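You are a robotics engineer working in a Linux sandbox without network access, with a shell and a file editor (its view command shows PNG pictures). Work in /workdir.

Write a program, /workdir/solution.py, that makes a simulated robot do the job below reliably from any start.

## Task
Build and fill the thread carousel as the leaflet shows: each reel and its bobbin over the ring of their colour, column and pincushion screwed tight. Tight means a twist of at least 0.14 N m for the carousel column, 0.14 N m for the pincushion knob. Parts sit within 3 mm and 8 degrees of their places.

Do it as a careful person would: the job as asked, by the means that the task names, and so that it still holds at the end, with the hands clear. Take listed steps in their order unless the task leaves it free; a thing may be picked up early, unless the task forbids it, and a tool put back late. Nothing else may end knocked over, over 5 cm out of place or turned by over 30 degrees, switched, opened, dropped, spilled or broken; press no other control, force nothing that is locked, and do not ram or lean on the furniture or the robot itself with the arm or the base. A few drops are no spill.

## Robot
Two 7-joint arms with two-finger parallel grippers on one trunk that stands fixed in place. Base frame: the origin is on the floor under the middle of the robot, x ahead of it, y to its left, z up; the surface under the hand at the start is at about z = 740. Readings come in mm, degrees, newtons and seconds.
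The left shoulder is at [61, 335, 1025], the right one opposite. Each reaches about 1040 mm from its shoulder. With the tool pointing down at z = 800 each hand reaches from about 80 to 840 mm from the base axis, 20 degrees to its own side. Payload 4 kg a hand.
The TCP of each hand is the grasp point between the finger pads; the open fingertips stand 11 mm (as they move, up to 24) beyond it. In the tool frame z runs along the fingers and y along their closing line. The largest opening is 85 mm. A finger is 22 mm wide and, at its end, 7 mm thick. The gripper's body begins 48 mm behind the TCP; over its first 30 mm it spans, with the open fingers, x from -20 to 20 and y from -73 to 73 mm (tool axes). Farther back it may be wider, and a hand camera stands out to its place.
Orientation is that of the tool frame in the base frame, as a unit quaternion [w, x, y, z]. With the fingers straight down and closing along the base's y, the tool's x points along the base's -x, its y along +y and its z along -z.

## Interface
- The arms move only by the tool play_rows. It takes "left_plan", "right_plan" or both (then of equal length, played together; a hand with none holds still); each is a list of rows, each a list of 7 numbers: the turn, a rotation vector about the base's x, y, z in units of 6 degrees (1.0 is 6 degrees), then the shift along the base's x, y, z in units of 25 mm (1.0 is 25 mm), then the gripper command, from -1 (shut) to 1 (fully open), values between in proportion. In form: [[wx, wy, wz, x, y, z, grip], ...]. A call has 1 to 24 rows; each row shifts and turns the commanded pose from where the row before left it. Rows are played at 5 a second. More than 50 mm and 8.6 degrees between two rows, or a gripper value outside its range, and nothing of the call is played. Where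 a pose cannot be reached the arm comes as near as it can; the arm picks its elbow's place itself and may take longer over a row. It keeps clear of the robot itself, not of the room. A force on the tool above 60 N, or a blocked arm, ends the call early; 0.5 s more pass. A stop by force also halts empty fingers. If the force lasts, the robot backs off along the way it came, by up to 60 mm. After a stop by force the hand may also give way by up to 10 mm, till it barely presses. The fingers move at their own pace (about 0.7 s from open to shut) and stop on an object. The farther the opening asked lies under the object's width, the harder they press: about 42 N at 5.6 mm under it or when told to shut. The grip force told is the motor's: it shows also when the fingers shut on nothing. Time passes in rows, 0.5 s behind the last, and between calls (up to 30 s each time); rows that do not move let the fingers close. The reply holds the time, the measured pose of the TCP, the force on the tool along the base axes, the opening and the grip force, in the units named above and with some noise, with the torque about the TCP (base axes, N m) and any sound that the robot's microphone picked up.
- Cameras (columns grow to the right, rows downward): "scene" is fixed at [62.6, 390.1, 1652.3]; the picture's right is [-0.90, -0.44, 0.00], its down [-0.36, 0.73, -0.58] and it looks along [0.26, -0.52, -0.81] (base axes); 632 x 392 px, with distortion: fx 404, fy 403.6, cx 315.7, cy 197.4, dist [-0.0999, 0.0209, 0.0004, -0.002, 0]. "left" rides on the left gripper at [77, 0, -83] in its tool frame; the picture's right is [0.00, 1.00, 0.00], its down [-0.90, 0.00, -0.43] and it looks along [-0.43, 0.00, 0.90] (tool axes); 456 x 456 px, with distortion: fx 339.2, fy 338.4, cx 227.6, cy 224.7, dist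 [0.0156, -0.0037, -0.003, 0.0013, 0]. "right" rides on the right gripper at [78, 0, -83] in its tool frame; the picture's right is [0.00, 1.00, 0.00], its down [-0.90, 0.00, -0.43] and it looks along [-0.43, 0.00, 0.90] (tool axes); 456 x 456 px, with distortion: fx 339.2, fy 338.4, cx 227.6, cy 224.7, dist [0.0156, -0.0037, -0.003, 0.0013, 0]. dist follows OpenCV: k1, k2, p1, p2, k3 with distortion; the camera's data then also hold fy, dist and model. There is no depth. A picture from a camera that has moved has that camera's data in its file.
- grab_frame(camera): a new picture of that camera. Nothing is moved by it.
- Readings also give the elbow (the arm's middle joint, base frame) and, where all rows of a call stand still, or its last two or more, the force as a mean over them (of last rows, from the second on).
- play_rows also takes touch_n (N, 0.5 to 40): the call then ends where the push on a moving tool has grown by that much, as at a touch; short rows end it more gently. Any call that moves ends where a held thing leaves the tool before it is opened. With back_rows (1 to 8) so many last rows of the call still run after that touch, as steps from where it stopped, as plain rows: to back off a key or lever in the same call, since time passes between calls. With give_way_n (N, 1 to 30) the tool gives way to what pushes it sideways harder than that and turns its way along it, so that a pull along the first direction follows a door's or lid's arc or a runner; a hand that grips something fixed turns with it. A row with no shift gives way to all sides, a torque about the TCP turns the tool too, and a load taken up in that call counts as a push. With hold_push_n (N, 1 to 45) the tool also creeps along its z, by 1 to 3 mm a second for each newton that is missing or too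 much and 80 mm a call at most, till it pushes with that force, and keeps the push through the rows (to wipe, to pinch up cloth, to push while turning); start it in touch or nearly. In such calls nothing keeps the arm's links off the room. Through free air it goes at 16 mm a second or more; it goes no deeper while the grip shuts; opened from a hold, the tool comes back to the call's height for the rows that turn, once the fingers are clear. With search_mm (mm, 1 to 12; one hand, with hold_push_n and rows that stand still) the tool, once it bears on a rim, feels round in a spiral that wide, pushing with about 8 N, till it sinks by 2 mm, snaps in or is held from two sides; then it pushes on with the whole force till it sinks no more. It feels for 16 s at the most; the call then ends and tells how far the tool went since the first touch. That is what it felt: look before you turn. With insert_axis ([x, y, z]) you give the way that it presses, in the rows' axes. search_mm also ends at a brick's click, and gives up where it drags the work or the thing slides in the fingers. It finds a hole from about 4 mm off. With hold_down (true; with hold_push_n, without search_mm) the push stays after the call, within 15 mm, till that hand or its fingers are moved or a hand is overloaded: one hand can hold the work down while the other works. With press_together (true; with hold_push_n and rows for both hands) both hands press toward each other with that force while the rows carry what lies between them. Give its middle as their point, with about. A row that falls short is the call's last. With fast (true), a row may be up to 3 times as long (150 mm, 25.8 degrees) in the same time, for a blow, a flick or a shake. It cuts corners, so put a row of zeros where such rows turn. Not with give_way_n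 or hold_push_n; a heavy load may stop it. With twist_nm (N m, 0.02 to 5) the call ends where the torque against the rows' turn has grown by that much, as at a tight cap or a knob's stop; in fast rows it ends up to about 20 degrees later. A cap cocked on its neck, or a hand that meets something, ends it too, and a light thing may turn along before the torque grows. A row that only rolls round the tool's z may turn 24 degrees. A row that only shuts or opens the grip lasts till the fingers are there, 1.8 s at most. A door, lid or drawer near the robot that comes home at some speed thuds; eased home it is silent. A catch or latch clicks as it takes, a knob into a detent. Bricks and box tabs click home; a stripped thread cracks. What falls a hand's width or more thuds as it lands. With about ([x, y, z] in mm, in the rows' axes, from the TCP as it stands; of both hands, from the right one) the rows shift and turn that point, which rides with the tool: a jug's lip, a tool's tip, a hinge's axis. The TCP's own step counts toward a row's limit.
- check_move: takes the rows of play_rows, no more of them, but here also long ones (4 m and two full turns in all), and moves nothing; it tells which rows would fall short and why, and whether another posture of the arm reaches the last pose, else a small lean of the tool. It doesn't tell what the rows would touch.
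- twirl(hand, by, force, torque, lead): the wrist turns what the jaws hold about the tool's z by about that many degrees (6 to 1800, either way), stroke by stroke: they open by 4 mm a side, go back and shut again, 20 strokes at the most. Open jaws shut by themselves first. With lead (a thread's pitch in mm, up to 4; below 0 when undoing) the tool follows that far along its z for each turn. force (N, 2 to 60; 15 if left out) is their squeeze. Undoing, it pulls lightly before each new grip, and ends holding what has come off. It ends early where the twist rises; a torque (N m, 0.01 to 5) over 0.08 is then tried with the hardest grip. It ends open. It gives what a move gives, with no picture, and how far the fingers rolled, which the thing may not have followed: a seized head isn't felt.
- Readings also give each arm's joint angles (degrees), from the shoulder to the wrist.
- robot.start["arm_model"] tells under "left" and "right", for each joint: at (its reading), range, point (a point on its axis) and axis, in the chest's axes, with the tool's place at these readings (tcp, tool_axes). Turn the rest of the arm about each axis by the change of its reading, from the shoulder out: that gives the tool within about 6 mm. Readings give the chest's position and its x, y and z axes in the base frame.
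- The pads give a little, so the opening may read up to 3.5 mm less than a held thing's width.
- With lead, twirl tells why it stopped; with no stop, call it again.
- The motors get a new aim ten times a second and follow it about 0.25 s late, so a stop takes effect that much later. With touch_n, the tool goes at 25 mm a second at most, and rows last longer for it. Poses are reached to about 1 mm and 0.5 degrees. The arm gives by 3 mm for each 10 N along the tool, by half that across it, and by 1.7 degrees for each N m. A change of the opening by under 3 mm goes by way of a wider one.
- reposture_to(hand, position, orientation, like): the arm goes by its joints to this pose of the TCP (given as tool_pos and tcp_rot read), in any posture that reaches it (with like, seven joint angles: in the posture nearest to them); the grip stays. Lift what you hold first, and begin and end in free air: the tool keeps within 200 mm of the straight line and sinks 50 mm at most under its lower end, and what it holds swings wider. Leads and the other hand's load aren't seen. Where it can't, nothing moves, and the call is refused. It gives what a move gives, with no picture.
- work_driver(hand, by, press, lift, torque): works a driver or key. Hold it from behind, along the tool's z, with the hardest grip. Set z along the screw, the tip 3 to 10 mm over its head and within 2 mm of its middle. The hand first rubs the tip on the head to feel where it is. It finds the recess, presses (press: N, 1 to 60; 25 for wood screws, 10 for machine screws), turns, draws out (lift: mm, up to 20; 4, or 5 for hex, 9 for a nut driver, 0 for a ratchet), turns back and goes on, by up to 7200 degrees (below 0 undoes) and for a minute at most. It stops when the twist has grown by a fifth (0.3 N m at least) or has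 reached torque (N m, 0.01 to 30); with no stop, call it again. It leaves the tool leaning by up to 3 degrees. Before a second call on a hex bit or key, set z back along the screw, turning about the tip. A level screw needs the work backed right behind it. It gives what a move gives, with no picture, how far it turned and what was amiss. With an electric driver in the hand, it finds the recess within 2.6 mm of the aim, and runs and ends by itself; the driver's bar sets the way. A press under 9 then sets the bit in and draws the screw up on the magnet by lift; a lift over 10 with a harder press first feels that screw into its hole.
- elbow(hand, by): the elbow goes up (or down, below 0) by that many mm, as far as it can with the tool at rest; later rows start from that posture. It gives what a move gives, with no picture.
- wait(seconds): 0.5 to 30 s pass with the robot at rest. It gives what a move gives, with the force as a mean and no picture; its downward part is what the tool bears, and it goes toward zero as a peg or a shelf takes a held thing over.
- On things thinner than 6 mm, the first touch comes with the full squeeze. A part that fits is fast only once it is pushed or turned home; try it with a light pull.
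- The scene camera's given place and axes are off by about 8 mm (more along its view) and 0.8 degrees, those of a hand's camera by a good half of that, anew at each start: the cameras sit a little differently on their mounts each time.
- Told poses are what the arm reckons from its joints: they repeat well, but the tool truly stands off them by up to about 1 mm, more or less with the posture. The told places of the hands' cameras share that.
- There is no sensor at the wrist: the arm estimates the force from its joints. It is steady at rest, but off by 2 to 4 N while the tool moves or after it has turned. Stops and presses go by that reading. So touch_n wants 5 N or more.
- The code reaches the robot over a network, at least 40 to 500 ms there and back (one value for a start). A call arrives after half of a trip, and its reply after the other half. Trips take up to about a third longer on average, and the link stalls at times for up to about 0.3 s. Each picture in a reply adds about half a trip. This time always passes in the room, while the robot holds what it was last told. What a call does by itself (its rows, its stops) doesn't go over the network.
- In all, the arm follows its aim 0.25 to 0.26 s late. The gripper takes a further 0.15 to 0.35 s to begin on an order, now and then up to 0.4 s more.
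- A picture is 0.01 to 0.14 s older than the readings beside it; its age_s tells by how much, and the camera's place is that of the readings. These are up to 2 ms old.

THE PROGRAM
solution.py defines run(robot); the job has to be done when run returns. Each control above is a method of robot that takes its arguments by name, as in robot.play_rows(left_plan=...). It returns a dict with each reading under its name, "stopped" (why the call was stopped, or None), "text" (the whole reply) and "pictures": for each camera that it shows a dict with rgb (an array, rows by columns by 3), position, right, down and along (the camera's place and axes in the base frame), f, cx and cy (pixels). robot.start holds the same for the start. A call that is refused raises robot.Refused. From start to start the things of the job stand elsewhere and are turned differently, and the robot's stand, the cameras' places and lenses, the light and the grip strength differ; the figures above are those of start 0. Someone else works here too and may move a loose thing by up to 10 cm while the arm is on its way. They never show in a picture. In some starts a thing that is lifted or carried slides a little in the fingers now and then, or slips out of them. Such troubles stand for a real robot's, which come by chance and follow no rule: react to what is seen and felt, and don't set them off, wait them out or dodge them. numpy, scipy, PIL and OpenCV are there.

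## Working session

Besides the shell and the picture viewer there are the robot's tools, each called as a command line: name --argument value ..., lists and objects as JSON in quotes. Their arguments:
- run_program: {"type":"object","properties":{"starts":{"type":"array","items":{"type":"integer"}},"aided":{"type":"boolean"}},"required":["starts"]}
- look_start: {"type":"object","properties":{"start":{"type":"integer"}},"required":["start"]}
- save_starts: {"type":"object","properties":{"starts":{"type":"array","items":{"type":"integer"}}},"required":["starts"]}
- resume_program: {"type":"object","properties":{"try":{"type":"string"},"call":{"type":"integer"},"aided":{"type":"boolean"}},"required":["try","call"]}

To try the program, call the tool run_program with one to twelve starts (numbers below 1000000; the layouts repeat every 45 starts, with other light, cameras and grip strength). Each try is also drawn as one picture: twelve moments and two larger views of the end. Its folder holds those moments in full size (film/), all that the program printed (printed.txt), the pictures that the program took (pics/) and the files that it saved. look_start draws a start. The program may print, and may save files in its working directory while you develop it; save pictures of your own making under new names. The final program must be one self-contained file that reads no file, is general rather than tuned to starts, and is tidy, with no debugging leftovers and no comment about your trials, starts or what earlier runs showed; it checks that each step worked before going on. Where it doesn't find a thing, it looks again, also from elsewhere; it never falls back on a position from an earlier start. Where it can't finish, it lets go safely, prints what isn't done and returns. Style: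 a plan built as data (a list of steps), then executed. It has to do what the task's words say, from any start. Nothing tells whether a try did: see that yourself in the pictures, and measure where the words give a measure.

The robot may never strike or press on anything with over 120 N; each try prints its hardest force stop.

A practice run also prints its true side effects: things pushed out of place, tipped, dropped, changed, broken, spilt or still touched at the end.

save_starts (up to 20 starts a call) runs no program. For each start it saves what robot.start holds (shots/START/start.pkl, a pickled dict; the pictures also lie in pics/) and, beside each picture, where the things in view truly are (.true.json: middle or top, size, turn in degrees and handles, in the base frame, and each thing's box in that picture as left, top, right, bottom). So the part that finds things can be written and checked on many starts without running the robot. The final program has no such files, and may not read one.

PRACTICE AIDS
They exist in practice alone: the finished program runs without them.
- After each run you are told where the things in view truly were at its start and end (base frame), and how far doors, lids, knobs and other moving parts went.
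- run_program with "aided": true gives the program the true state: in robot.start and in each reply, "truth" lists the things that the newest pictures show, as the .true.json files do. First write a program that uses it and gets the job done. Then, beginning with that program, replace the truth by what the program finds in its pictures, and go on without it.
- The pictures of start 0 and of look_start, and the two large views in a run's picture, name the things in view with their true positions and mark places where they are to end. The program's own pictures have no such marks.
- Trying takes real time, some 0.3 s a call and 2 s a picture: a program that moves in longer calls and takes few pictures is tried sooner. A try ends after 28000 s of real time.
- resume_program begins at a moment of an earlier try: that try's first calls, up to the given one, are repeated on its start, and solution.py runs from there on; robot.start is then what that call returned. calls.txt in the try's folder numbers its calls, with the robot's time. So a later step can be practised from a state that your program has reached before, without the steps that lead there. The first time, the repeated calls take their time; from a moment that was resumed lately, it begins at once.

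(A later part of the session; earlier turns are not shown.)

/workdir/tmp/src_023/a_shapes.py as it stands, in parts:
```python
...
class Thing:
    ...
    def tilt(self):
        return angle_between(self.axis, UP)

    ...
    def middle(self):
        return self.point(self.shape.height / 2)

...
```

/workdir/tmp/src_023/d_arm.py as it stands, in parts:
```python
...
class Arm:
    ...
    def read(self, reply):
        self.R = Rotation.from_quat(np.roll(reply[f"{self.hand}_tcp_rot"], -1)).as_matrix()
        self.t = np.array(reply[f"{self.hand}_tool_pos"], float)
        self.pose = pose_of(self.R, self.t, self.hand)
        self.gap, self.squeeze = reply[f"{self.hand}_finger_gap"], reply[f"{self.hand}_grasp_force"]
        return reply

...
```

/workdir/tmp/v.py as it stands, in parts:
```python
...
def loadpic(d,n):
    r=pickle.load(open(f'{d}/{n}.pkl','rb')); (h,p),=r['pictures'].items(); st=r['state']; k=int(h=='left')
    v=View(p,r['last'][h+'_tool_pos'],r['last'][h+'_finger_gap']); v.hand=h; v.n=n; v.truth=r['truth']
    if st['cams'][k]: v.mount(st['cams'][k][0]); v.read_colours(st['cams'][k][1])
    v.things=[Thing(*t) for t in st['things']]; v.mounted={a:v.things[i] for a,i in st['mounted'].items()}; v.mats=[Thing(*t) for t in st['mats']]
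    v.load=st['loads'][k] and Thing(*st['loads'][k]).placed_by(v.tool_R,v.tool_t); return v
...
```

```bash
cd /workdir; cat src/f_job.py
```

```text
# ---------------------------------------------------------------- the job

TWIST = 0.28  # N m, for the column and the knob
PITCH = 1.25
ATTEMPTS = 10
AIMS = np.array([(0, 0, 0), (0, 0, 0), (1.2, 0, 0), (-1.2, 0, 0), (0, 1.2, 0), (0, -1.2, 0)])  # off the hole as seen
RIDERS = {"foot": ("foot",), "large tier": ("large tier", "peg", "reel", "bobbin"),
          "small tier": ("small tier", "thimble")}  # what spins along with each


class Step(namedtuple("Step", "kind label base seat entry twist", defaults=[0])):
    """Fit a part to its `base`: its underside ends at `seat`, in the base's frame, and meets it `entry` higher."""

    @property
    def name(self):
        return f"{self.label} {self.kind}".strip()

    @property
    def home(self):
        """How far over its seat the part may stop and yet be rightly in."""
        return 8.5 if self.twist else 0.7 if self.kind == "peg" else 2.5

    @property
    def colour(self):
        return self.label if SHAPES[self.kind].paint == "own" else None


def make_plan():
    """The leaflet's steps, in their order. The foot stays where it stands."""
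    return [Step("washer", "", "foot", 20 * UP, 48),
            Step("large tier", "", "foot", 24.6 * UP, 43.4),
            Step("column", "", "foot", 56 * UP, 12, TWIST),
            *(Step("peg", colour, "large tier", RING_RADIUS * toward(90 * k) + 3.4 * UP, 10.6)
              for k, colour in enumerate(COLOURS)),
            *(Step("reel", colour, f"{colour} peg", 10.6 * UP, 73.4) for colour in COLOURS),
            *(Step("bobbin", colour, f"{colour} peg", 64.6 * UP, 19.4) for colour in COLOURS),
            Step("small tier", "", "column", 73.7 * UP, 44.3),
            Step("knob", "", "small tier", 33 * UP, 11.5, TWIST),
            *(Step("thimble", label, "small tier", (STUD_RADIUS + 0.7) * toward(120 * k) + 8 * UP, 15)
              for k, label in enumerate(("first", "second", "third")))]


def ready_pose(grasp):
    """The pose over a grasp in which the fingertips are well clear of the thing."""
    thing = grasp.thing
    top = (thing.shape.bodies[0].skin[0] @ thing.R[2]).max() + thing.t[2]
    return grasp.pose + (top + 22 - grasp.pose[2] - 24 * axes_of(grasp.pose)[2, 2]) * RISE


def sight_gap(transfer, step):
    """How far over its base the held thing must hover for the camera to see past it; 0 if it never can."""
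    pose, goal = transfer.place.pose, transfer.place.thing
    eye, radius = pose[:3] + axes_of(pose) @ CAMERA_PLACE - goal.t, goal.shape.radius
    gap = 10 + (radius + (9 if "peg" in step.base else 3)) * eye[2] / max(norm(eye[:2]) - radius, 1)
    return gap if gap < 95 and norm(pose[3:5]) < 35 else 0


class Job:
    def __init__(self, robot):
        self.robot, self.bench = robot, Bench()
        self.arms = [Arm(robot, "right"), Arm(robot, "left")]
        self.troubles = (Mishap, robot.Refused)
        self.rows = [300, 450, 590]
        self.mounted = {}
        self.carousel_in_doubt = False
        self.slants = itertools.cycle((0, 35, -35))  # so that a search does not repeat the views of the last

    # ------------------------------------------------------------ getting about

    @property
    def space(self):
        return Space(self.bench, self.bench.things)

    def travel(self, arm, pose):
        """Bring a hand to a pose through free air, with the other hand out of its way."""
        for other in self.arms:
            if other is not arm:
                self.park(other)
        arm.follow(route(self.space, arm, pose, arm.can_follow))

    def park(self, arm):
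        if norm(arm.pose - arm.home) > 20:
            arm.play(route(self.space, arm, arm.home, lambda way: True))
            arm.go_home()

    def look_at(self, arm, point, compass, distance):
        self.travel(arm, viewpoint(self.space, arm, point, compass, distance))
        arm.open_wide()
        return arm.look()

    def look_round(self, point, sides, distance):
        """Views of a point from the nearer hand; `sides` count from the way in which that arm reaches out."""
        arm = min(self.arms, key=lambda a: abs(norm((point - SHOULDERS[a.hand])[:2]) - 400))
        return [self.look_at(arm, point, bearing(point - SHOULDERS[arm.hand]) + side, distance) for side in sides]

    # ------------------------------------------------------------ finding things

    def sweep(self, arm, rows):
        """Views from above of the arm's half of the table, with the camera over these rows."""
        views, columns = [], np.sign(arm.home[1]) * np.array([390, 130])
        arm.open_wide()
        for k, x in enumerate(rows):
            for y in columns[::(-1) ** k]:
                arm.play(line(arm.pose, np.array([x - 65, y, 977, 0, -8, 0]), 42))
                views.append(arm.look())
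        return views

    def survey(self):
        """Calibrate the cameras and find all that stands on the table."""
        views = []
        for arm in self.arms:
            arm.go_home()
        for arm in self.arms:
            seen = self.sweep(arm, self.rows[:3])
            arm.camera = calibrate(seen)
            views += [arm.develop(view) for view in seen]
            for patch in teal_patches(views)[:1]:
                far = max(patch[:, 0].max() + 40, patch[:, 0].min() + 290)
                self.rows[3:] = [min(far, 780)] if far > 620 else []
            views += self.sweep(arm, self.rows[3:])
            arm.play(line(arm.pose, arm.home, 42))
        self.bench = read_bench(views)
        self.mounted["foot"] = self.part("foot")
        if self.mounted["foot"] not in self.bench.things:
            self.search(self.mounted["foot"])

    def part(self, kind, colour=None):
        """A loose part of this kind, the nearest to the table's middle. It may yet have to be found."""
        unseen = Thing(kind, colour, np.eye(3), (450, 0, TABLE))
        loose = [t for t in self.bench.of_kind(kind, colour) if t not in self.mounted.values()]
        return min(loose, key=lambda t: norm(t.t - unseen.t), default=unseen)

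    def search(self, thing, step=None):
        """Look for a thing round where it was last known to be, and then all over the table."""
        bench, spot, slant = self.bench, np.r_[thing.middle[:2], TABLE + 15], next(self.slants)
        views = self.look_round(spot, (slant - 70, slant + 70), 270)
        found = [thing.at(thing.R, thing.t, 0), *find_loose(bench, thing, views, Plan(views, TABLE + 16, bench.things))]
        if step and best_of(found).score < SURE:
            found += find_fallen(bench, thing, views) + [self.threaded(thing, step, views)]
        if best_of(found).score < 0.72:
            views = []
            for arm in self.arms:
                self.park(arm)
            for arm in self.arms:
                views += self.sweep(arm, np.minimum(np.add(self.rows, slant), 780))
                arm.play(line(arm.pose, arm.home, 42))
            found += find_loose(bench, thing, views, Plan(views, TABLE + 16, bench.things))
        if best_of(found).score < SEEN:
            bench.widen()
            raise Mishap(f"the {thing} is not to be found")
        thing.take_pose(best_of(found))
        bench.things.append(thing)

    def threaded(self, thing, step, views):
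        """The best match for a thing that is on its base: at its seat, or stuck above it."""
        seat, others = self.seat(step), self.bench.besides(thing)
        if thing.kind == "peg":
            return best_lean(seat, seat.t, views, others)
        found = []
        for heights in ([0], np.arange(4, step.entry + 2)):
            trial = best_move(seat, views, others, grid(*[np.arange(-2, 2.1)] * 2, heights), plain=True)
            found.append(refine(best_spin(trial, views, others), views, others, (1, 1, 0.3, 1, 1, 5)))
        return found[1] if found[1].score > found[0].score + 0.1 else found[0]

    def update(self, thing, step, views, span):
        """Correct a thing's pose from close views, the last of which must still show it."""
        others = self.bench.besides(thing)
        slack = ON_LEVEL if abs(wrap(thing.tilt, 90)) < 0.3 else (3, 3, 0.5, 1, 1, 10)
        found = [track(thing, views, others, span, slack)]
        if thing.kind != "peg" or thing.tilt > 20:
            floors = self.bench.floors(thing.middle, thing.shape.radius + 8, thing)
            found.append(locate(thing, thing.middle, views, others, floors, span, keep=5))
        if norm((thing.t - self.seat(step).t)[:2]) < 20:
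            found.append(self.threaded(thing, step, views))
        found = best_of(found)
        if found.score < SEEN or score(found, views[-1:], others) < SEEN - 0.1:
            self.bench.things.remove(thing)
            raise Mishap(f"the {thing} is not where it was")
        thing.take_pose(found)

    @property
    def disc(self):
        """The part by which the carousel's place and turn are best told."""
        return self.mounted.get("large tier", self.mounted["foot"])

    def move_along(self, tier, found):
        """Give the foot or a tier its new place and turn, and likewise all that goes with it."""
        centre, shift, disc = tier.t, (found.t - tier.t) * [1, 1, 0], self.disc
        spin = turn(turn_of(found.R @ tier.R.T) * UP)
        for thing in self.mounted.values():
            if thing.kind in RIDERS[tier.kind]:
                thing.take_pose(thing.at(spin @ thing.R, centre + shift + spin @ (thing.t - centre)))
            elif tier is disc:
                thing.take_pose(thing.at(thing.R, thing.t + shift))

    def follow_carousel(self, views, step):
        """Bring the carousel, and above all the base of this step, up to date; tell whether it is where it was."""
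        base, disc = self.mounted[step.base], self.disc
        found = track_spin(disc, views, self.bench.besides(disc), 8, np.arange(-21, 21.1, 1.75))
        if found.score > SEEN:
            self.move_along(disc, found)
        if base.kind in ("foot", "large tier"):
            return found.score > SEEN
        others = self.bench.besides(base)
        if base.kind == "peg":
            upper = best_lean(base, base.t, views, others)
        elif base.kind == "column":
            upper = track(base, views, others, 3, (1, 1, 0.1, 0.3, 0.3, 8))
        else:
            upper = track_spin(base, views, others, 3, np.arange(-60, 60, 4))
        if upper.score > SEEN - 0.1:
            if base.kind == "small tier":
                self.move_along(base, upper)
            base.take_pose(upper)
        return max(found.score, upper.score if base.kind == "small tier" else 0) > SEEN - 0.05

    def insist_on_base(self, views, step):
        if not self.follow_carousel(views, step):
            self.carousel_in_doubt = True
            raise Mishap("the carousel is not where it was")

    def find_carousel(self):
        """Find the carousel anew, after it may have been shifted or spun."""
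        views = self.look_round(self.disc.t, np.add((-60, 60), next(self.slants)), 320)
        others = self.bench.besides(*self.mounted.values())
        found = best_of(best_move(self.disc.at(self.disc.R, self.disc.t + shift), views, others,
                                  level_moves(20, 2), plain=True) for shift in level_moves(120, 40))
        found = refine(best_spin(found, views, others), views, others, ON_AXLE)
        if found.score < SEEN - 0.1:
            raise Mishap("the carousel is not to be found")
        self.move_along(self.disc, found)
        if "small tier" in self.mounted:
            tier = self.mounted["small tier"]
            self.move_along(tier, track_spin(tier, views, self.bench.besides(tier), 3, np.arange(-60, 60, 4)))
        self.carousel_in_doubt = False

    # ------------------------------------------------------------ planning a step

    def seat(self, step):
        """The step's part as it should sit; the small tier with a stud toward the yellow ring."""
        base = self.mounted[step.base]
        spin = bearing(self.mounted["yellow peg"].t - base.t) if step.kind == "small tier" else 0
        return Thing(step.kind, step.colour, turn(spin * UP), base.t + base.R @ step.seat)

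    def over_seat(self, thing, step):
        """How far over its seat a thing stands; infinite unless it is upright and in line with the seat."""
        offset = thing.t - self.seat(step).t
        return offset[2] if norm(offset[:2]) < 3 and thing.tilt < 7 and offset[2] > -4 else np.inf

    def choose(self, thing, step, arm=None):
        """How to bring a thing straight to its seat, or else to a free spot from where that can be done."""
        arms = {a: 0 if arm in (a, None) else 4 for a in self.arms}
        max_lean = 0 if step.twist else 90 if step.kind == "peg" else 30

        def onward(source, arms):
            return best_transfer(self.bench, arms, source, [self.seat(step)], step.entry + 10, max_lean,
                                 step.kind == "small tier", thing)

        direct = None if step.twist and thing.tilt > 7 else onward(thing, arms)
        if direct and direct.cost < 25:
            return direct, True
        spots = free_spots(self.bench, thing)
        upright = [thing.at(np.eye(3), spot) for spot in spots if step.kind != "peg"]
        goals = [goal for goal in upright if onward(goal, dict.fromkeys(self.arms, 0))]
        staged = goals and best_transfer(self.bench, arms, thing, goals, 30, 74)
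        if direct and not (staged and staged.cost < direct.cost):
            return direct, True
        if not staged:
            lying = [pose for spot in spots[:4] for pose in rest_poses(thing, spot, [spot[2]], [90])
                     if abs(pose.axis[1]) > 0.95]
            staged = best_transfer(self.bench, arms, thing, lying, 30, 180)
        if not staged:
            self.bench.widen()
            self.bench.things.remove(thing)
            raise Mishap(f"there is no way to take the {thing}")
        return staged, False

    def size_up(self, thing, step):
        """Look closely at a thing, till a hand stands ready over it with a way to take it that still holds."""
        transfer, direct = self.choose(thing, step)
        arm, views = None, []
        for _ in range(5):
            if transfer.arm is not arm:
                arm, compass = transfer.arm, transfer.pick.pose[5]
                if direct and not sight_gap(transfer, step):
                    mouth = self.seat(step).t + step.entry * UP
                    self.insist_on_base([self.look_at(arm, mouth, transfer.place.pose[5] + side, 160)
                                         for side in (60, 0)], step)
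                compass += 70 if compass < bearing(thing.t - SHOULDERS[arm.hand]) else -70
                views = [self.look_at(arm, thing.middle, compass, 150 + thing.size)]
            else:
                self.travel(arm, ready_pose(transfer.pick))
                views.append(arm.look())
            self.update(thing, step, views[-3:], 14 if len(views) == 1 else 5)
            transfer, direct = self.choose(thing, step, arm)
            if len(views) > 1 and transfer.arm is arm and norm(ready_pose(transfer.pick) - arm.pose) < 25:
                break
        return transfer, direct

    # ------------------------------------------------------------ handling things

    def grip(self, thing, transfer):
        arm, grasp = transfer.arm, transfer.pick
        width, ready = thing.shape.grip[0], ready_pose(grasp)
        if norm(ready - arm.pose) > 25:
            self.travel(arm, ready)
        arm.set_fingers(width + PLAY)
        arm.source = grasp
        arm.follow(line(arm.pose, ready - 14 * RISE, 8))
        if arm.feel_toward(grasp.pose, 7) and arm.t[2] - grasp.pose[2] > 2:
            raise Mishap(f"the fingers met something on the way to the {thing}")
        arm.set_fingers(width - (6 if thing.kind == "thimble" else 14))
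        if not arm.holds(thing):
            raise Mishap(f"the fingers missed the {thing}")
        load = grasp.thing.seen_from(arm.R, arm.t)
        arm.load = load.about_middle(aligning(load.axis, load.axis * [1, 0, 1]) @ load.R, load.middle * [1, 0, 1])
        self.bench.things.remove(thing)

    def take_aim(self, transfer, step, check_load):
        """Hover over the seat; look at the held thing and, from two sides, at what it goes onto."""
        arm, seat, gap = transfer.arm, self.seat(step).t, sight_gap(transfer, step)
        hover = transfer.place.pose + np.r_[seat - transfer.place.thing.t + (step.entry + (gap or 15)) * UP, 0, 0, 0]
        turns = turn(np.array([[55], [-55], [35], [-35]]) * UP)
        aside = pose_of(turns @ axes_of(hover), seat + turns @ (hover[:3] - seat), arm.hand)
        costs = strain(aside, arm.hand) + shunned(arm, aside) + (aside[:, 5] - hover[5]) ** 2 / 1e4 + [0, 0, 1, 1]
        views = []
        for pose in [aside[costs.argmin()], hover] if gap and costs.min() < 4 else [hover]:
            self.travel(arm, within_reach(pose[None], arm.hand)[0])
            views.append(arm.look())
        if check_load:
            arm.check_load(views)
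        for view in views:
            view.load = arm.load.placed_by(view.tool_R, view.tool_t)
        if gap:
            self.insist_on_base(views, step)

    def insert(self, arm, step, aim):
        """Lower the held thing gently onto its base, setting a leaning peg upright; tell whether it went on."""
        base, seat = self.mounted[step.base], self.seat(step).t + aim
        mouth = base.t + base.R @ (step.seat + step.entry * UP) + aim
        arm.follow(line(arm.pose, arm.pose_for(UP, mouth + 12 * UP), 10))
        marks = [mouth + 3 * UP, mouth - 7 * UP, seat + max(step.entry - 15, 0) * UP, seat - 3 * UP]
        arm.play(through([arm.pose, *(arm.pose_for(UP, mark) for mark in marks)], 5), touch_n=6)
        for _ in range(3):
            offset = arm.carried.t - seat
            if offset[2] > step.home:
                centred = arm.pose - np.r_[offset[:2], 0, 0, 0, 0] * (offset[2] < step.entry - 5)
                arm.press(np.linspace(arm.pose, centred, 10), 8)
            if arm.carried.t[2] - seat[2] > offset[2] - 2:
                break
        return arm.carried.t[2] - seat[2] < np.clip(step.entry / 2 - 1.5, step.home, 15)

    def catch_thread(self, arm):
        """Give the held thing its first turn, pressing; tell whether it then stands a light pull."""
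        arm.press(np.tile(arm.pose, (4, 1)), 5)
        arm.press(line(arm.pose, arm.pose - 80 * ROLL, 5, 10), 5)
        height = arm.t[2]
        arm.play(line(arm.pose, arm.pose + 7 * RISE, 1.5), touch_n=14)
        if arm.t[2] > height + 1.5:
            return False
        arm.press(np.tile(arm.pose, (4, 1)), 2)
        return True

    def fit(self, transfer, step):
        arm = transfer.arm
        for k, aim in enumerate(AIMS):
            self.take_aim(transfer, step, check_load=step.kind != "peg" or k == 4)
            if self.insert(arm, step, aim) and (not step.twist or self.catch_thread(arm)):
                return
        raise Mishap(f"the {step.name} does not go on")

    def screw(self, arm, step):
        """Screw the held thing down; tell whether it stood up to the twist, also when tried once more."""
        for _ in range(7):
            reply = arm.read(self.robot.twirl(hand=arm.hand, by=1800, force=25, torque=step.twist, lead=PITCH))
            if "torque asked for" in (reply["stopped"] or "") and abs(reply["fingers rolled"]) < 30:
                return True
            if arm.gap < arm.load.shape.grip[0] - 8:
                raise Mishap(f"the {step.name} came off")
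        return False

    def set_down(self, transfer):
        arm, goal = transfer.arm, transfer.place.thing
        self.travel(arm, transfer.place.pose + 30 * RISE)
        arm.check_load([arm.look()])
        arm.follow(line(arm.pose, arm.pose_for(goal.axis, goal.t + 10 * UP), 8))
        arm.feel_toward(arm.pose_for(goal.axis, goal.t - 4 * UP), 5)

    def let_go(self, arm, thing):
        thing.take_pose(arm.carried)
        self.bench.things.append(thing)
        arm.load = arm.source = None
        arm.set_fingers(thing.shape.grip[0] + PLAY)
        arm.play(within_reach(line(arm.pose, ready_pose(Grasp(0, arm.pose, thing)), 10), arm.hand))

    def is_seated(self, arm, thing, step):
        """Look whether a thing sits where it should."""
        views = [arm.look()]
        self.follow_carousel(views, step)
        found = self.threaded(thing, step, views)
        thing.take_pose(found)
        self.carousel_in_doubt = found.score < SEEN
        return found.score > SEEN and self.over_seat(found, step) < 2.5

    def recover(self, thing):
        """Put back what a hand still holds, and take the hands away."""
        for arm in self.arms:
            if arm.source:
                arm.set_fingers(arm.opening)
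                if arm.load and arm.holds(thing):
                    self.put_back(arm, thing)
                else:
                    if arm.load:
                        thing.take_pose(arm.carried)
                    arm.load = arm.source = None
                    arm.set_fingers(max(arm.gap, thing.shape.grip[0]) + PLAY)
                    arm.play(within_reach(line(arm.pose, arm.pose + 40 * RISE, 10), arm.hand))
            self.park(arm)

    def put_back(self, arm, thing):
        try:
            self.travel(arm, ready_pose(arm.source))
            goal = arm.source.pose - 3 * RISE
        except self.troubles:
            goal = arm.pose + (TABLE - arm.t[2]) * RISE
        if not arm.holds(thing):
            raise Mishap(f"the {thing} slipped out of the fingers")
        arm.feel_toward(goal, 6)
        if norm(arm.t - arm.source.pose[:3]) < 4:
            arm.load = arm.source.thing.seen_from(arm.R, arm.t)
        self.let_go(arm, thing)

    # ------------------------------------------------------------ the steps

    def attempt(self, thing, step):
        """Bring a thing one move nearer to its seat; tell whether it sits there now."""
        if self.carousel_in_doubt:
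            self.find_carousel()
        if thing not in self.bench.things:
            self.search(thing, step)
        transfer, direct = self.size_up(thing, step)
        arm, height = transfer.arm, self.over_seat(thing, step)
        if height < 2.5 and not step.twist:
            return True
        self.grip(thing, transfer)
        if not (step.twist and direct and height < 8):
            if arm.feel_toward(arm.pose + 20 * RISE, 14):
                raise Mishap(f"the {thing} does not come up")
            if not direct:
                self.set_down(transfer)
                self.let_go(arm, thing)
                return False
            self.fit(transfer, step)
        tight = not step.twist or self.screw(arm, step)
        self.let_go(arm, thing)
        return self.is_seated(arm, thing, step) and tight

    def carry_out(self, step, thing):
        troubled, self.bench.leeway = False, 0
        for _ in range(ATTEMPTS):
            try:
                if troubled:
                    self.recover(thing)
                troubled = False
                if self.attempt(thing, step):
                    self.mounted[step.name] = thing
                    return
            except self.troubles as trouble:
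                print(f"{step.name}: {trouble}")
                troubled = True
        self.recover(thing)
        raise Mishap(f"the {step.name} could not be fitted")

    def review(self, plan):
        """Look the carousel over; return the steps, with their things, whose parts do not show in their places."""
        views = self.look_round(self.disc.t + 80 * UP, (-100, 0, 100), 260)
        self.follow_carousel(views, plan[-1])
        outer = [(step, self.mounted[step.name]) for step in plan if step.kind in ("reel", "bobbin", "thimble")]
        return [(step, thing) for step, thing in outer
                if best_move(thing, views, self.bench.besides(thing), level_moves(2, 1)).score < SEEN]


def run(robot):
    job, plan = Job(robot), make_plan()
    try:
        job.survey()
        for step in plan:
            job.carry_out(step, job.part(step.kind, step.colour))
        for step, thing in job.review(plan):
            del job.mounted[step.name]
            job.carry_out(step, thing)
    except job.troubles as trouble:
        print(f"Stopped: {trouble}.")
    for arm in job.arms:
        with contextlib.suppress(*job.troubles):
            job.park(arm)
    missing = [step.name for step in plan if step.name not in job.mounted]
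    print("Not done: " + ", ".join(missing) if missing else "The carousel is built and filled.")
```

```bash
cd /workdir; cat tmp/hooks.py tmp/mk.py tmp/ed.py tmp/v.py tmp/lg.py; ls tmp; ls runs | tail -30; df -h /workdir
```

```text
# ======== development hooks
import pickle, time, traceback, re, base64, zlib
np.set_printoptions(suppress=True, linewidth=200, precision=1)
_LOG = open('log.txt', 'w')
def log(*a): print(*a, file=_LOG, flush=True)
def _f(x):
    if isinstance(x, Thing): return f'<{x} {x.t} tilt {x.tilt:.1f} s {x.score:.2f}>'
    if isinstance(x, Transfer): return f'[{x.arm.hand} cost {x.cost:.1f} pick {x.pick.pose} {x.pick.cost:.1f} place {x.place.pose} {x.place.cost:.1f}]'
    if isinstance(x, Step): return x.name
    if isinstance(x, Arm): return x.hand
    if isinstance(x, View): return f'v{x.n}'
    if isinstance(x, (list, tuple)): return '(' + ', '.join(map(_f, x)) + ')'
    return str(x)
class _Spy:
    def __init__(s, r): s.r = r; s.start = r.start; s.Refused = r.Refused; s.n = 0; s.job = None; s.t = 0
    def __getattr__(s, name):
        def call(**kw):
            r = getattr(s.r, name)(**kw); s.n += 1
            h = kw.get('hand') or kw.get('camera') or ('left' if 'left_plan' in kw else 'right')
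            opt = {k: v for k, v in kw.items() if 'plan' not in k and k not in ('hand', 'like', 'orientation', 'position')}
            extra = [x for x in r['text'].split('\n') if not x.startswith(('left_', 'right_', 'chest', 'time_s', 'truth', 'every row', 'stopped')) and 'allow a turn' not in x]
            if name == 'grab_frame':
                s.pic = r['pictures'][h]; s.truth = r.get('truth'); return r
            if name == 'check_move':
                if extra: log('    #%d check' % s.n, extra)
                return r
            s.t = r['time_s']
            log('    #%d %.0fs %s %s %s n%d' % (s.n, r['time_s'], name[:5], h[0], opt or '', len(kw.get(h + '_plan', []))), r[h + '_tool_pos'], 'F', r[h + '_force'], 'Tz', r[h + '_ft_torque'][2], 'g', r[h + '_finger_gap'], r[h + '_grasp_force'], (r['stopped'] or '').replace('the force on the tool changed by as much as was asked','TOUCH')[:110].split('; the comm')[0], extra or '')
            return r
        return call
def _state(job):
    b = job.bench; T = b.things
    return dict(mats=[(t.kind, t.colour, t.R, t.t) for t in b.mats], things=[(t.kind, t.colour, t.R, t.t) for t in T], leaflet=b.leaflet,
                foreign=b.foreign, mounds=b.mounds.round().astype(np.int16), mounted={k: T.index(t) for k, t in job.mounted.items() if t in T},
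                cams=[a.camera for a in job.arms], loads=[a.load and (a.load.kind, a.load.colour, a.load.R, a.load.t) for a in job.arms])
def _restore(job, d):
    b = job.bench; b.mats = [Thing(*t) for t in d['mats']]; b.things = [Thing(*t) for t in d['things']]; b.leaflet = d['leaflet']
    b.foreign = d['foreign']; b.mounds = d['mounds'] * 1.0; job.mounted = {k: b.things[i] for k, i in d['mounted'].items()}
    for a, c in zip(job.arms, d['cams']): a.camera = c
_look = Arm.look
def _look2(arm):
    v = _look(arm); spy = arm.robot; v.n = spy.n; st = _state(spy.job); st.pop('foreign'); st.pop('mounds')
    pickle.dump(dict(pictures={arm.hand: spy.pic}, truth=spy.truth or [], last={arm.hand + '_tool_pos': arm.t, arm.hand + '_finger_gap': arm.gap}, state=st), open(f'{spy.n}.pkl', 'wb'))
    return v
Arm.look = _look2
_follow = Arm.follow
def _follow2(arm, way):
    _follow(arm, way)
Arm.follow = _follow2
def _wrap(name, after=None, Job=Job):
    f = getattr(Job, name)
    def g(job, *a, **k):
        t0 = time.process_time()
        try: r = f(job, *a, **k)
        except Exception as e:
            log('  !', name, _f(a), repr(e)); raise
        log('  ' + name, _f(a), '->', _f(r), after(job, *a) if after else '', 'cpu %.1f' % (time.process_time() - t0)); return r
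    setattr(Job, name, g)
_wrap('update', lambda j, t, *a: _tr(j.robot, t))
_wrap('is_seated', lambda j, a, t, s: _tr(j.robot, t))
for _n in ('choose', 'search', 'screw', 'recover', 'review', 'find_carousel'): _wrap(_n)
def _tr(spy, t):
    key = {'large tier': 'large', 'small tier': 'small', 'reel': 'cotton reel', 'bobbin': 'steel bobbin'}.get(t.kind, t.kind)
    c = [x for x in spy.truth or [] if key in x['name'] and 'centre' in x and norm(np.array(x['centre']) - t.middle) < 25]
    return ' ERR %s tilt %.0f/%s' % ((t.middle - c[0]['centre']).round(1), t.tilt, c[0]['tilt']) if c else ''
_wrap('catch_thread')
_wrap('grip', lambda j, t, tr: _f(tr.arm.load))
_wrap('check_load', lambda a, v: _f(a.load) + str(a.load.axis * 57.3) + _tr(a.robot, a.carried), Arm)
_wrap('follow_carousel', lambda j, v, s, *c: _f(j.mounted[s.base]) + str(j.mounted[s.base].axis[:2] * 57.3) + ' spin %.1f' % bearing(j.mounted.get('large tier', j.mounted['foot']).R[:, 0]))
_wrap('insert', lambda j, a, s, aim: 'off %s' % (a.carried.t - j.seat(s).t))
_carry = Job.carry_out
def _carry2(job, step, thing):
    if step.name in job.mounted and RESUME and step.name in RESUME['mounted']: return True
    if STOP and step.name == STOP: raise SystemExit
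    log(f'== {step.name} after call {job.robot.n} at {job.robot.t:.0f}s'); pickle.dump(_state(job), open(f'state_{job.robot.n}.pk', 'wb'))
    return _carry(job, step, thing)
Job.carry_out = _carry2
_survey = Job.survey
def _survey2(job):
    job.robot.job = job
    if RESUME:
        _restore(job, RESUME)
        for a in job.arms: a.opening = WIDE if a.gap > 84 else a.gap
    else: _survey(job)
    for t in job.bench.things: log(_f(t))
Job.survey = _survey2
_run = run
def run(robot):
    try: _run(_Spy(robot))
    except SystemExit: pass
    except Exception:
        log(traceback.format_exc()); print(traceback.format_exc()[-300:])
"""mk.py [final] | [state.pk|-] [stop step] [extra.py]"""
import sys,glob,zlib,base64
s=''.join(open(f).read() for f in sorted(glob.glob('/workdir/src/[a-z]_*.py')))
a=sys.argv[1:]+['-']*3
if a[0]!='final':
    s+=open('/workdir/tmp/hooks.py').read()
    s+='RESUME = '+('None' if a[0]=='-' else 'pickle.loads(zlib.decompress(base64.b64decode(%r)))'%base64.b64encode(zlib.compress(open(a[0],'rb').read())))+'\n'
    s+='STOP = %r\n'%(None if a[1]=='-' else a[1])
    if a[2]!='-': s+=open(a[2]).read()
open('/workdir/solution.py','w').write(s); compile(s,'s','exec')
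def sub(p,a,b,n=1):
    s=open(p).read(); assert s.count(a)>=1,(p,a); open(p,'w').write(s.replace(a,b) if n==0 else s.replace(a,b,n))
def between(p,a,b,new):
    s=open(p).read(); i=s.index(a); j=s.index(b,i) if b else len(s); open(p,'w').write(s[:i]+new+s[j:])
A,B,C,D,E,F=('/workdir/src/'+x for x in ('a_shapes.py','b_vision.py','c_bench.py','d_arm.py','e_planner.py','f_job.py'))
H='/workdir/tmp/hooks.py'
"""v.py rundir n[:half[:cx:cy]] ... : pictures with the state's outlines (state of the NEXT picture if n is followed by +)"""
exec(open('/workdir/tmp/dev.py').read())
def loadpic(d,n):
    r=pickle.load(open(f'{d}/{n}.pkl','rb')); (h,p),=r['pictures'].items(); st=r['state']; k=int(h=='left')
    v=View(p,r['last'][h+'_tool_pos'],r['last'][h+'_finger_gap']); v.hand=h; v.n=n; v.truth=r['truth']
    if st['cams'][k]: v.mount(st['cams'][k][0]); v.read_colours(st['cams'][k][1])
    v.things=[Thing(*t) for t in st['things']]; v.mounted={a:v.things[i] for a,i in st['mounted'].items()}; v.mats=[Thing(*t) for t in st['mats']]
    v.load=st['loads'][k] and Thing(*st['loads'][k]).placed_by(v.tool_R,v.tool_t); return v
def draw(v,things,half=228,c=(228,228),size=456):
    k=size/2/half; c=np.array(c,float)
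    im=cv2.warpAffine(v.rgb[:,:,::-1].astype(np.uint8),np.array([[k,0,(half-c[0])*k],[0,k,(half-c[1])*k]]),(size,size),flags=cv2.INTER_CUBIC)
    for t in things:
        for u in outline(t,v,[o for o in things+v.things if norm(o.t-t.t)>8]).pixels: cv2.circle(im,tuple(np.round((u-c+half)*k).astype(int)),0,(255,0,255),-1)
    cv2.putText(im,str(v.n),(2,14),0,.5,(0,255,255)); return im
if __name__=='__main__' and sys.argv[0].endswith('/v.py'):
    ims=[]
    for a in sys.argv[2:]:
        bare=a.endswith('b'); a=[int(x) for x in a.rstrip('b').split(':')]; v=loadpic(sys.argv[1],a[0])
        ims.append(draw(v,[] if bare else v.things+[v.load]*bool(v.load),*(a[1:2]),*([a[2:]] if a[2:] else [])))
    sheet(ims,min(3,len(ims)))
"""lg.py rundir from to [a]: compact log between call numbers; a = all calls"""
import sys,re
d,a,b=sys.argv[1],int(sys.argv[2]),int(sys.argv[3]); n=0; al=len(sys.argv)>4
for l in open(f'/workdir/runs/{d}/log.txt'):
    m=re.match(r'    #(\d+)',l)
    if m: n=int(m[1])
    if a<=n<=b:
        if m and not al and not re.search(r"stopped|check|touch_n|hold_push|twirl",l): continue
        l=re.sub(r"\s+"," ",l.replace(", 'insert_axis': [0, 0, -1]",'').replace('play_ ','').replace('-> None','')).replace('. ',' ').replace('(1 is at the shoulder)','').replace('[ ','[').replace("'",'')
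        l=re.sub(r'^ choose \(<[^>]*>[^)]*\)',' choose',l); l=re.sub(r'cpu 0\.\d','',l); l=re.sub(r'(grip \(<[^>]*>), \[.*\]\)',r'\1)',l); l=re.sub(r' Tz \S+','',l)
        print(l[:230])
a.png
all1.sh
b.png
cal.py
core.py
dev.py
e1.py
e10.py
e2.py
e3.py
e4.py
e5.py
e6.py
e7.py
e8.py
e9.py
ed.py
geo.py
hooks.py
lg.py
lib0.py
lib1.py
loads.py
m0.png
m12.png
m16.png
m4.png
m8.png
mk.py
mo.py
mont.py
o1.txt
o2.txt
pad.py
pad2.py
prof.out
prof.py
src_019
src_021
src_023
t1.py
t10.py
t11.py
t12.py
t13.py
t14.py
t15.py
t2.py
t3.py
t4.py
t5.py
t6.py
t7.py
t8.py
t9.py
tab.py
tab2.py
tier.py
tiercal.pkl
v.py
v1.py
v2.py
v3.py
v4.py
v5.py
v6.py
x0.pkl
x1.py
x2.py
010_start175
011_start0
012_start0
013_start0
014_start0
015_start0
016_start0
017_start0
018_start0
019_start2
019_start3
019_start7
019_start9
020_start9
021_start2
021_start3
021_start9
022_start0
023_start181
023_start183
023_start186
023_start189
023_start192
023_start194
023_start196
023_start200
023_start208
023_start211
023_start215
023_start217
Filesystem      Size  Used Avail Use% Mounted on
/dev/vda        252G  5.1G   77G   7% /
```

```bash
cd /workdir; for f in dev t7 t13 t14 t15 t1 t4; do echo "### $f"; cat tmp/$f.py; done; ls runs | head -60 | tr '\n' ' '; ls shots | tr '\n' ' '
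```

```text
### dev
import sys,glob,os,pickle,time
exec(''.join(open(f).read() for f in sorted(glob.glob('/workdir/src/[a-%s]_*.py'%os.environ.get('UPTO','z')))))
np.set_printoptions(suppress=True,linewidth=190,precision=1)
def loadrun(d):
    V=[];T={}
    for f in sorted(glob.glob(d+'/[0-9]*.pkl'),key=lambda f:int(os.path.basename(f)[:-4])):
        r=pickle.load(open(f,'rb'))
        for h,p in r['pictures'].items():
            v=View(p,r['last'][h+'_tool_pos'],r['last'][h+'_finger_gap']);v.hand=h;v.tag=r.get('tag');v.raw=p['rgb'];V.append(v)
        tr=r.get('truth',[]); tr=tr['things'] if isinstance(tr,dict) else tr
        for t in tr: T[t['name'],tuple(np.round(np.array(t['centre'])/8))]=t
    cal={}
    for h in ('right','left'):
        W=[v for v in V if v.hand==h]; cal[h]=e,w=calibrate([v for v in W if v.boxes[0,0,1]>40][:10])
        for v in W: v.mount(e); v.read_colours(w)
    return V,list(T.values()),cal
def crop(view,things,others=(),size=200,c=None,half=None):
    t=things[0]; c=view.project(t.middle if c is None else c); h=half or (t.size+6)*view.scale(t.middle); k=size/2/h
    im=cv2.warpAffine(view.rgb[:,:,::-1].astype(np.uint8),np.array([[k,0,(h-c[0])*k],[0,k,(h-c[1])*k]]),(size,size),flags=cv2.INTER_CUBIC)
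    for t,col in zip(things,[(255,0,255),(0,255,0),(255,255,0)]*9):
        for u in outline(t,view,[o for o in others if o is not t]).pixels: cv2.circle(im,tuple(np.round((u-c+h)*k).astype(int)),0 if size<250 else 1,col,-1)
    t=things[0]; cv2.putText(im,f'{t} {t.score:.2f} t{t.tilt:.0f}',(2,11),0,.38,(0,255,255)); return im
def sheet(ims,cols,f='/workdir/tmp/a.png'):
    ims=list(ims)
    while len(ims)%cols: ims.append(np.zeros_like(ims[0]))
    cv2.imwrite(f,np.vstack([np.hstack(ims[i:i+cols]) for i in range(0,len(ims),cols)]))
NAMES={'foot':'foot','washer':'washer','large tier':'large','small tier':'small','peg':'peg','reel':'cotton','bobbin':'bobbin','thimble':'thimble'}
def truth_err(t,T):
    c=[x for x in T if NAMES.get(t.kind,'?') in x['name']]
    if not c: return None
    x=min(c,key=lambda x:norm(x['centre']-t.middle)); return t.middle-x['centre'],min(x['tilt'],180-x['tilt']) if t.shape.reversible else x['tilt']
### t7
"""offline: plans for dropped things"""
import sys; args=sys.argv[1:]
exec(open('/workdir/tmp/v.py').read().split("if __name__")[0])
import re,time
plan={s.name:s for s in make_plan()}
class R:
    Refused=KeyError
    start={f'{h}_{k}':v for h,y in (('left',502),('right',-502)) for k,v in dict(tcp_rot=[0,1,0,0],tool_pos=[330,y,1040],finger_gap=85,grasp_force=0).items()}
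def job_of(f):
    d=pickle.load(open(f,'rb')); j=Job(R); b=j.bench
    b.mats=[Thing(*t) for t in d['mats']]; b.things=[Thing(*t) for t in d['things']]; b.leaflet=d['leaflet']; b.foreign=d['foreign']; b.mounds=d['mounds']*1.0
    j.mounted={k:b.things[i] for k,i in d['mounted'].items()}; return j
def show(tr,direct): return '%s %s c%.0f pick %s place %s'%(tr.arm.hand[0],'direct' if direct else 'staged',tr.cost,tr.pick.pose.round().astype(int),tr.place.pose.round().astype(int)[2:])
def state_for(d,name):
    return f"{d}/state_{re.search('== '+name+r' after call (\d+)',open(d+'/log.txt').read())[1]}.pk"
if __name__=='__main__' and sys.argv[0].endswith('t7.py'):
    rng=np.random.default_rng(int(args[4]) if args[4:] else 0)
    for d in args[2].split(','):
      for k in range(int(args[3])):
        j=job_of(state_for(d,args[0])); st=plan[args[0]]; t=j.part(st.kind,st.colour)
        for _ in range(999):
            spot=(t.t+j.disc.t)/2+np.r_[rng.uniform(-120,120,2),0]; spot[2]=750; fl=j.bench.floors(spot,t.size,t)
            ps=list(rest_poses(t,spot,fl[:1],[int(args[1])])); p=ps[rng.integers(len(ps))]
            pts=p.shape.bodies[0].skin[0]@p.R.T+p.t
            if len(fl)==1 and fl[0]<750 and min(o.distance(pts).min() for o in j.bench.besides(t))>2 and j.bench.vacant(spot+30*UP): break
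        t.take_pose(p); t0=time.time()
        try:
            print(t.middle.round(),round(bearing(t.axis)),end=': ')
            for _ in range(4):
                tr,direct=j.choose(t,st); t.take_pose(tr.place.thing); print('%s%.0f[%.0f,%.0f]>%.0f'%(tr.arm.hand[0],tr.cost,norm(tr.pick.pose[3:5]),norm(tr.place.pose[3:5]),t.tilt),end=' ')
                if direct: break
            print('%.1fs'%(time.time()-t0),flush=True)
        except Mishap as e: print(t.middle.round(),round(bearing(t.axis)),e,'%.1fs'%(time.time()-t0),flush=True)
### t13
exec(open('/workdir/tmp/v.py').read().split("if __name__")[0])
import inspect
src=open('/workdir/src/c_bench.py').read(); i=src.index('def find_leaflet'); j=src.index('def find_cloth')
exec(src[i:j].replace('return best[1:]','print("%.2f"%best[0],best[1]-rack.t,bearing(-best[2]).round(),end=" "); raise KeyError'))
for d in sys.argv[1:]:
    fs=sorted(glob.glob(d+'/[0-9]*.pkl'),key=lambda f:int(os.path.basename(f)[:-4]))
    if '010' in d: V=loadrun(d)[0]
    else:
        n0=int(__import__('re').search(r'== washer after call (\d+)',open(d+'/log.txt').read())[1])
        cams=pickle.load(open(f'{d}/state_{n0}.pk','rb'))['cams']; V=[]
        for f in fs:
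            n=int(os.path.basename(f)[:-4])
            if n<=n0:
                v=loadpic(d,n); c=cams[v.hand=='left']; v.mount(c[0]); v.read_colours(c[1]); V.append(v)
    try: read_bench(V)
    except KeyError: pass
    P=teal_patches(V)[:2]
    print(d,[(p[:,0].min(),p[:,0].max()) for p in P],max(v.eye[0] for v in V).round(),flush=True)
### t14
exec(open('/workdir/tmp/v.py').read().split("if __name__")[0])
d='/workdir/runs/021_start3'; ims=[]
for ns,spot in (([499,502],[633,201,755]),([542],[633,201,755]),([534,536,538],[633,201,755]),([454],[600,244,755]),([454,457],[600,244,755]),([475,478,481],[600,244,755])):
    vs=[loadpic(d,n) for n in ns]; b=Bench(); b.mats=vs[0].mats; b.things=[t for t in vs[0].things if t.kind!='knob']
    k=Thing('knob',None,np.eye(3),spot); spot=np.array(spot,float)
    f=locate(k,spot,vs,b.things,b.floors(spot,28),16,keep=5); print(ns,f.middle,f.tilt.round(),bearing(f.axis).round(),'%.2f'%f.score)
    ims.append(draw(vs[-1],[f],32*vs[-1].scale(f.middle),vs[-1].project(f.middle),250))
for d,ns in (('runs/021_start2',None),):
    for n in sorted(int(f.split('/')[-1][:-4]) for f in glob.glob(d+'/*.pkl')):
        if 580<n<600:
            v=loadpic(d,n); b=Bench(); b.mats=v.mats; b.things=[t for t in v.things if t.kind!='knob']; spot=np.array([496,342,765.])
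            if v.load or not v.shows(spot[None])[0]: continue
            f=locate(k,spot,[v],b.things,b.floors(spot,28),16,keep=5); print(n,f.middle,f.tilt.round(),'%.2f'%f.score)
sheet(ims,3)
### t15
exec(open('/workdir/tmp/v.py').read().split("if __name__")[0])
import re
def survey_views(d):
    n0=int(re.search(r'== washer after call (\d+)',open(d+'/log.txt').read())[1])
    cams=pickle.load(open(f'{d}/state_{n0}.pk','rb'))['cams']; V=[]
    for n in sorted(int(os.path.basename(f)[:-4]) for f in glob.glob(d+'/[0-9]*.pkl')):
        if n<=n0:
            v=loadpic(d,n); c=cams[v.hand=='left']; v.mount(c[0]); v.read_colours(c[1]); V.append(v)
    return V
def top_map(V,b):
    P=Plan(V,TABLE+5); tot=np.zeros((len(P.points),3))
    for v,c in P.layers: tot[c]+=sample(v.rgb,v.project(P.points[c]))
    im=tot.reshape(*CELLS.shape[:2],3)/np.maximum(P.cover,1)[...,None]
    im[b.foreign>0]=im[b.foreign>0]*.6+[100,0,100]; m=b.before_leaflet(CELLS+(TABLE+10)*UP)<8; im[m]=im[m]*.6+[0,100,100]
    im=cv2.resize(im.astype(np.uint8)[...,::-1],None,fx=2,fy=2)
    for t in b.things: i,j=cell_of(t.middle); cv2.circle(im,(int(j)*2,int(i)*2),int(t.shape.radius/1.5)+2,(0,0,255))
    return im[::-1,::-1]
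if __name__=='__main__' and sys.argv[0].endswith('t15.py'):
    ims=[]
    for d in sys.argv[1:]:
        V=survey_views(d); b=read_bench(V); ims.append(top_map(V,b)); print(d,len(b.things))
    sheet(ims,min(2,len(ims)))
### t1
exec(open('/workdir/tmp/dev.py').read())
ims=[]
for d in sys.argv[2:]:
    t0=time.time(); V,T,cal=loadrun(d); t1=time.time(); b=read_bench(V); t2=time.time()
    out=[]
    for t in b.things:
        e=truth_err(t,T)
        if e and (norm(e[0])>3.5 or abs(e[1]-min(t.tilt,180-t.tilt if t.shape.reversible else 999))>8) and not (t.kind=='thimble' and norm(e[0])>30): out.append(f'{t} {e[0]} tilt {t.tilt:.0f}/{e[1]}')
    print(d[-3:],len(b.things),'t %.0f %.0f'%(t1-t0,t2-t1),'mats',[int(m.score*100) for m in b.mats],'next',CELLS[0,b.foreign[0]>0,1].max(initial=-999)-b.things[0].t[1].round(),'leaf',b.leaflet[0][0].round()-b.things[0].t[0].round(),' '.join('%.0f'%(t.score*100) for t in b.things),out,flush=True)
    row=[crop(best_views(V,t.middle,b.besides(t),1)[0],[t],b.things,size=130) for t in b.things if t.kind not in('peg','foot','large tier')]
    ims+=(row+[np.zeros((130,130,3),np.uint8)]*16)[:16]
    pickle.dump(([(t.kind,t.colour,t.R,t.t) for t in b.mats+b.things],b.leaflet,b.foreign,b.mounds),open(d+'/bench.pk','wb'))
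sheet(ims,16 if len(ims)>48 else 8,sys.argv[1])
### t4
exec(open('/workdir/tmp/dev.py').read())
class FR:
    Refused=KeyError
    start={f'{h}_{k}':v for h,y in (('left',502),('right',-502)) for k,v in dict(tcp_rot=[0,1,0,0],tool_pos=[330,y,1040],finger_gap=85,grasp_force=0,force=[0,0,0]).items()}
def jobof(d):
    j=Job(FR); T,j.bench.leaflet,j.bench.foreign,j.bench.mounds=pickle.load(open(d+'/bench.pk','rb'))
    T=[Thing(*t) for t in T]; j.bench.mats=T[:2]; j.bench.things=T[2:]; j.mounted['foot']=j.bench.of_kind('foot')[0]; return j
for d in sys.argv[1:]:
    j=jobof(d); out=[]; t00=time.time()
    for st in make_plan():
        th=j.part(st.kind,st.colour)
        for _ in range(4):
            t0=time.time()
            try: tr,direct=j.choose(th,st)
            except Mishap as e: out.append(f'!!{st.name} {th.t} tilt {th.tilt:.0f}'); th.take_pose(j.seat(st)); break
            beta=angle_between(-axes_of(tr.pick.pose)[:,2],tr.pick.thing.axis)
            out.append(f"{st.kind[:2]}:{tr.arm.hand[0]}{tr.cost:.0f}"+(f'b{beta:.0f}' if beta>1 else '')+('' if direct else f'>S{tr.place.thing.tilt:.0f}')+(f'({time.time()-t0:.0f}s)' if time.time()-t0>2 else ''))
            th.take_pose(tr.place.thing)
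            if direct: break
        j.mounted[st.name]=th
    print(d[-3:],'%.0fs'%(time.time()-t00),' '.join(out),flush=True)
002_start1 005_start0 006_start45 006_start46 006_start47 006_start48 006_start49 006_start50 006_start51 006_start52 006_start53 006_start54 006_start55 006_start56 007_start0 008_start0 009_start87 009_start90 010_start141 010_start142 010_start144 010_start147 010_start149 010_start152 010_start163 010_start166 010_start169 010_start170 010_start172 010_start175 011_start0 012_start0 013_start0 014_start0 015_start0 016_start0 017_start0 018_start0 019_start2 019_start3 019_start7 019_start9 020_start9 021_start2 021_start3 021_start9 022_start0 023_start181 023_start183 023_start186 023_start189 023_start192 023_start194 023_start196 023_start200 023_start208 023_start211 023_start215 023_start217 0 1 10 11 12 13 14 15 16 17 18 19 2 20 21 22 23 24 25 26 27 28 29 3 30 31 32 33 34 35 36 37 38 39 4 40 41 42 43 44 45 46 47 5 6 7 8 9 
```

View /workdir/start0/pics/000_scene.png

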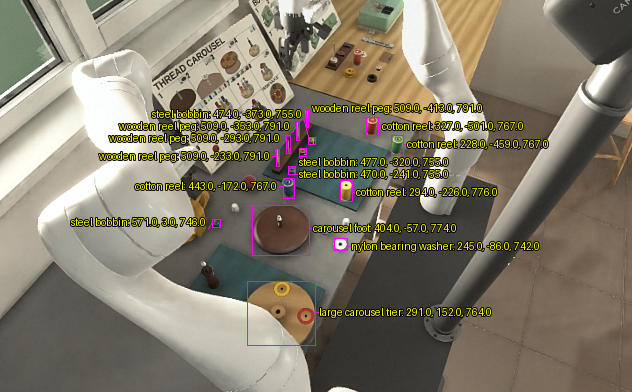

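```bash
cd /workdir; sed -i 's/best\[1\]-rack.t,/best[1].round(),(best[1]-rack.t).round(),/' tmp/t13.py; time python3 tmp/t13.py runs/023_* runs/010_start169 2>&1 | tail -20
```

```text
0.50 [ 792. -125.  740.] [134.  -2.  -9.] -1.0 runs/023_start181 [(np.float64(401.0), np.float64(698.0)), (np.float64(401.0), np.float64(701.0))] 740.0
0.48 [ 673. -241.  740.] [115. -18.  -9.] -9.0 runs/023_start183 [(np.float64(302.0), np.float64(599.0)), (np.float64(293.0), np.float64(593.0))] 640.0
0.49 [ 763. -287.  740.] [153. -13.  -8.] -5.0 runs/023_start186 [(np.float64(353.0), np.float64(650.0)), (np.float64(353.0), np.float64(656.0))] 692.0
0.21 [ 828. -165.  740.] [120.   8.  -9.] 4.0 runs/023_start189 [(np.float64(449.0), np.float64(746.0)), (np.float64(446.0), np.float64(749.0))] 779.0
0.33 [ 741. -344.  740.] [132. -21.  -9.] -9.0 runs/023_start192 [(np.float64(350.0), np.float64(647.0)), (np.float64(350.0), np.float64(653.0))] 692.0
0.50 [ 700. -221.  740.] [142.   2.  -9.] 1.0 runs/023_start194 [(np.float64(299.0), np.float64(599.0)), (np.float64(299.0), np.float64(596.0))] 641.0
0.50 [ 640. -217.  740.] [130.   7.  -9.] 3.0 runs/023_start196 [(np.float64(251.0), np.float64(551.0)), (np.float64(251.0), np.float64(548.0))] 593.0
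0.09 [ 760. -135.  740.] [ 99. -12.  -9.] -7.0 runs/023_start200 [(np.float64(401.0), np.float64(698.0)), (np.float64(401.0), np.float64(698.0))] 739.0
0.50 [ 661. -276.  740.] [102.  -4.  -8.] -2.0 runs/023_start208 [(np.float64(302.0), np.float64(599.0)), (np.float64(302.0), np.float64(602.0))] 645.0
0.50 [796. -15. 740.] [138.   7.  -9.] 3.0 runs/023_start211 [(np.float64(401.0), np.float64(698.0)), (np.float64(413.0), np.float64(713.0))] 743.0
0.50 [ 701. -280.  740.] [142.  -7.  -8.] -3.0 runs/023_start215 [(np.float64(302.0), np.float64(599.0)), (np.float64(305.0), np.float64(620.0))] 640.0
0.50 [ 769. -279.  740.] [160.  -6.  -8.] -2.0 runs/023_start217 [(np.float64(350.0), np.float64(650.0)), (np.float64(362.0), np.float64(665.0))] 694.0
0.18 [ 723. -263.  740.] [164.  11.  -9.] 4.0 runs/010_start169 [(np.float64(302.0), np.float64(599.0)), (np.float64(293.0), np.float64(590.0))] 630.0
real	0m27.610s
user	0m27.570s
sys	0m0.384s
```

```bash
cd /workdir; cat > tmp/t16.py <<'E'
exec(open('/workdir/tmp/v.py').read().split("if __name__")[0])
for d,ns,key in (('runs/023_start192',(108,111,151,154,158,205,208,302,305,321,324,342,345,363),'column'),('runs/023_start200',(237,240,274,277,297,300),'peg')):
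    for n in ns:
        v=loadpic(d,n); print(n,v.eye.round(),[(t['centre'],t['tilt']) for t in v.truth if key in t['name'] and t['tilt']>8],[(t.middle.round(),t.tilt.round()) for t in v.things if t.kind==key and t.tilt>8])
print(v.truth[0])
E
python3 tmp/t16.py; python3 tmp/v.py runs/023_start192 108 111 151 154 302 305; grep -n "slipped" runs/023_*/printed.txt
```

```text
108 [ 559. -111. 1003.] [] []
111 [ 685.   74. 1003.] [] []
151 [660.  -5. 958.] [] [(array([577.,  38., 763.]), np.float64(91.0))]
154 [558.  99. 915.] [] [(array([574.,  44., 754.]), np.float64(90.0))]
158 [506. -71. 837.] [] [(array([576.,  39., 763.]), np.float64(88.0))]
205 [675.  54. 956.] [] [(array([581.,  38., 761.]), np.float64(90.0))]
208 [507. -72. 844.] [] [(array([576.,  37., 764.]), np.float64(86.0))]
302 [664.  27. 955.] [] [(array([586.,  81., 761.]), np.float64(94.0))]
305 [599. 158. 922.] [] [(array([587.,  81., 762.]), np.float64(98.0))]
321 [449. 134. 998.] [] []
324 [472. 184. 922.] [] [(array([442., 229., 761.]), np.float64(90.0))]
342 [467. 276. 973.] [] [(array([442., 228., 761.]), np.float64(90.0))]
345 [464. 229. 935.] [] [(array([442., 226., 761.]), np.float64(90.0))]
363 [473. 137. 998.] [] []
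237 [ 791. -137.  912.] [([715.0, -169.0, 748.0], 97)] [(array([ 715., -170.,  743.]), np.float64(90.0))]
240 [ 774. -229.  868.] [([715.0, -169.0, 748.0], 97)] [(array([ 711., -169.,  743.]), np.float64(90.0))]
274 [741. -94. 912.] [([713.0, -171.0, 749.0], 98)] [(array([ 714., -171.,  743.]), np.float64(85.0))]
277 [ 665. -142.  868.] [([713.0, -171.0, 749.0], 98)] [(array([ 712., -175.,  743.]), np.float64(90.0))]
297 [739. -96. 909.] [([713.0, -171.0, 749.0], 98)] [(array([ 714., -172.,  743.]), np.float64(90.0))]
300 [ 673. -147.  871.] [([713.0, -171.0, 749.0], 98)] [(array([ 712., -174.,  743.]), np.float64(90.0))]
{'name': 'carousel foot', 'centre': [607.0, 125.0, 774.0], 'size': [150.0, 150.0, 68.0], 'yaw': -79.0, 'tilt': 0, 'foot_top_z': [740.0, 808.0]}
runs/023_start181/printed.txt:5:green bobbin: the green bobbin slipped out of the fingers
runs/023_start189/printed.txt:1:washer: the washer slipped out of the fingers
runs/023_start192/printed.txt:1:column: the column slipped out of the fingers
runs/023_start194/printed.txt:1:knob: the knob slipped out of the fingers
runs/023_start194/printed.txt:2:first thimble: the thimble slipped out of the fingers
runs/023_start200/printed.txt:1:large tier: the large tier slipped out of the fingers
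runs/023_start200/printed.txt:2:red peg: the peg slipped out of the fingers
runs/023_start217/printed.txt:1:red reel: the red reel slipped out of the fingers
```

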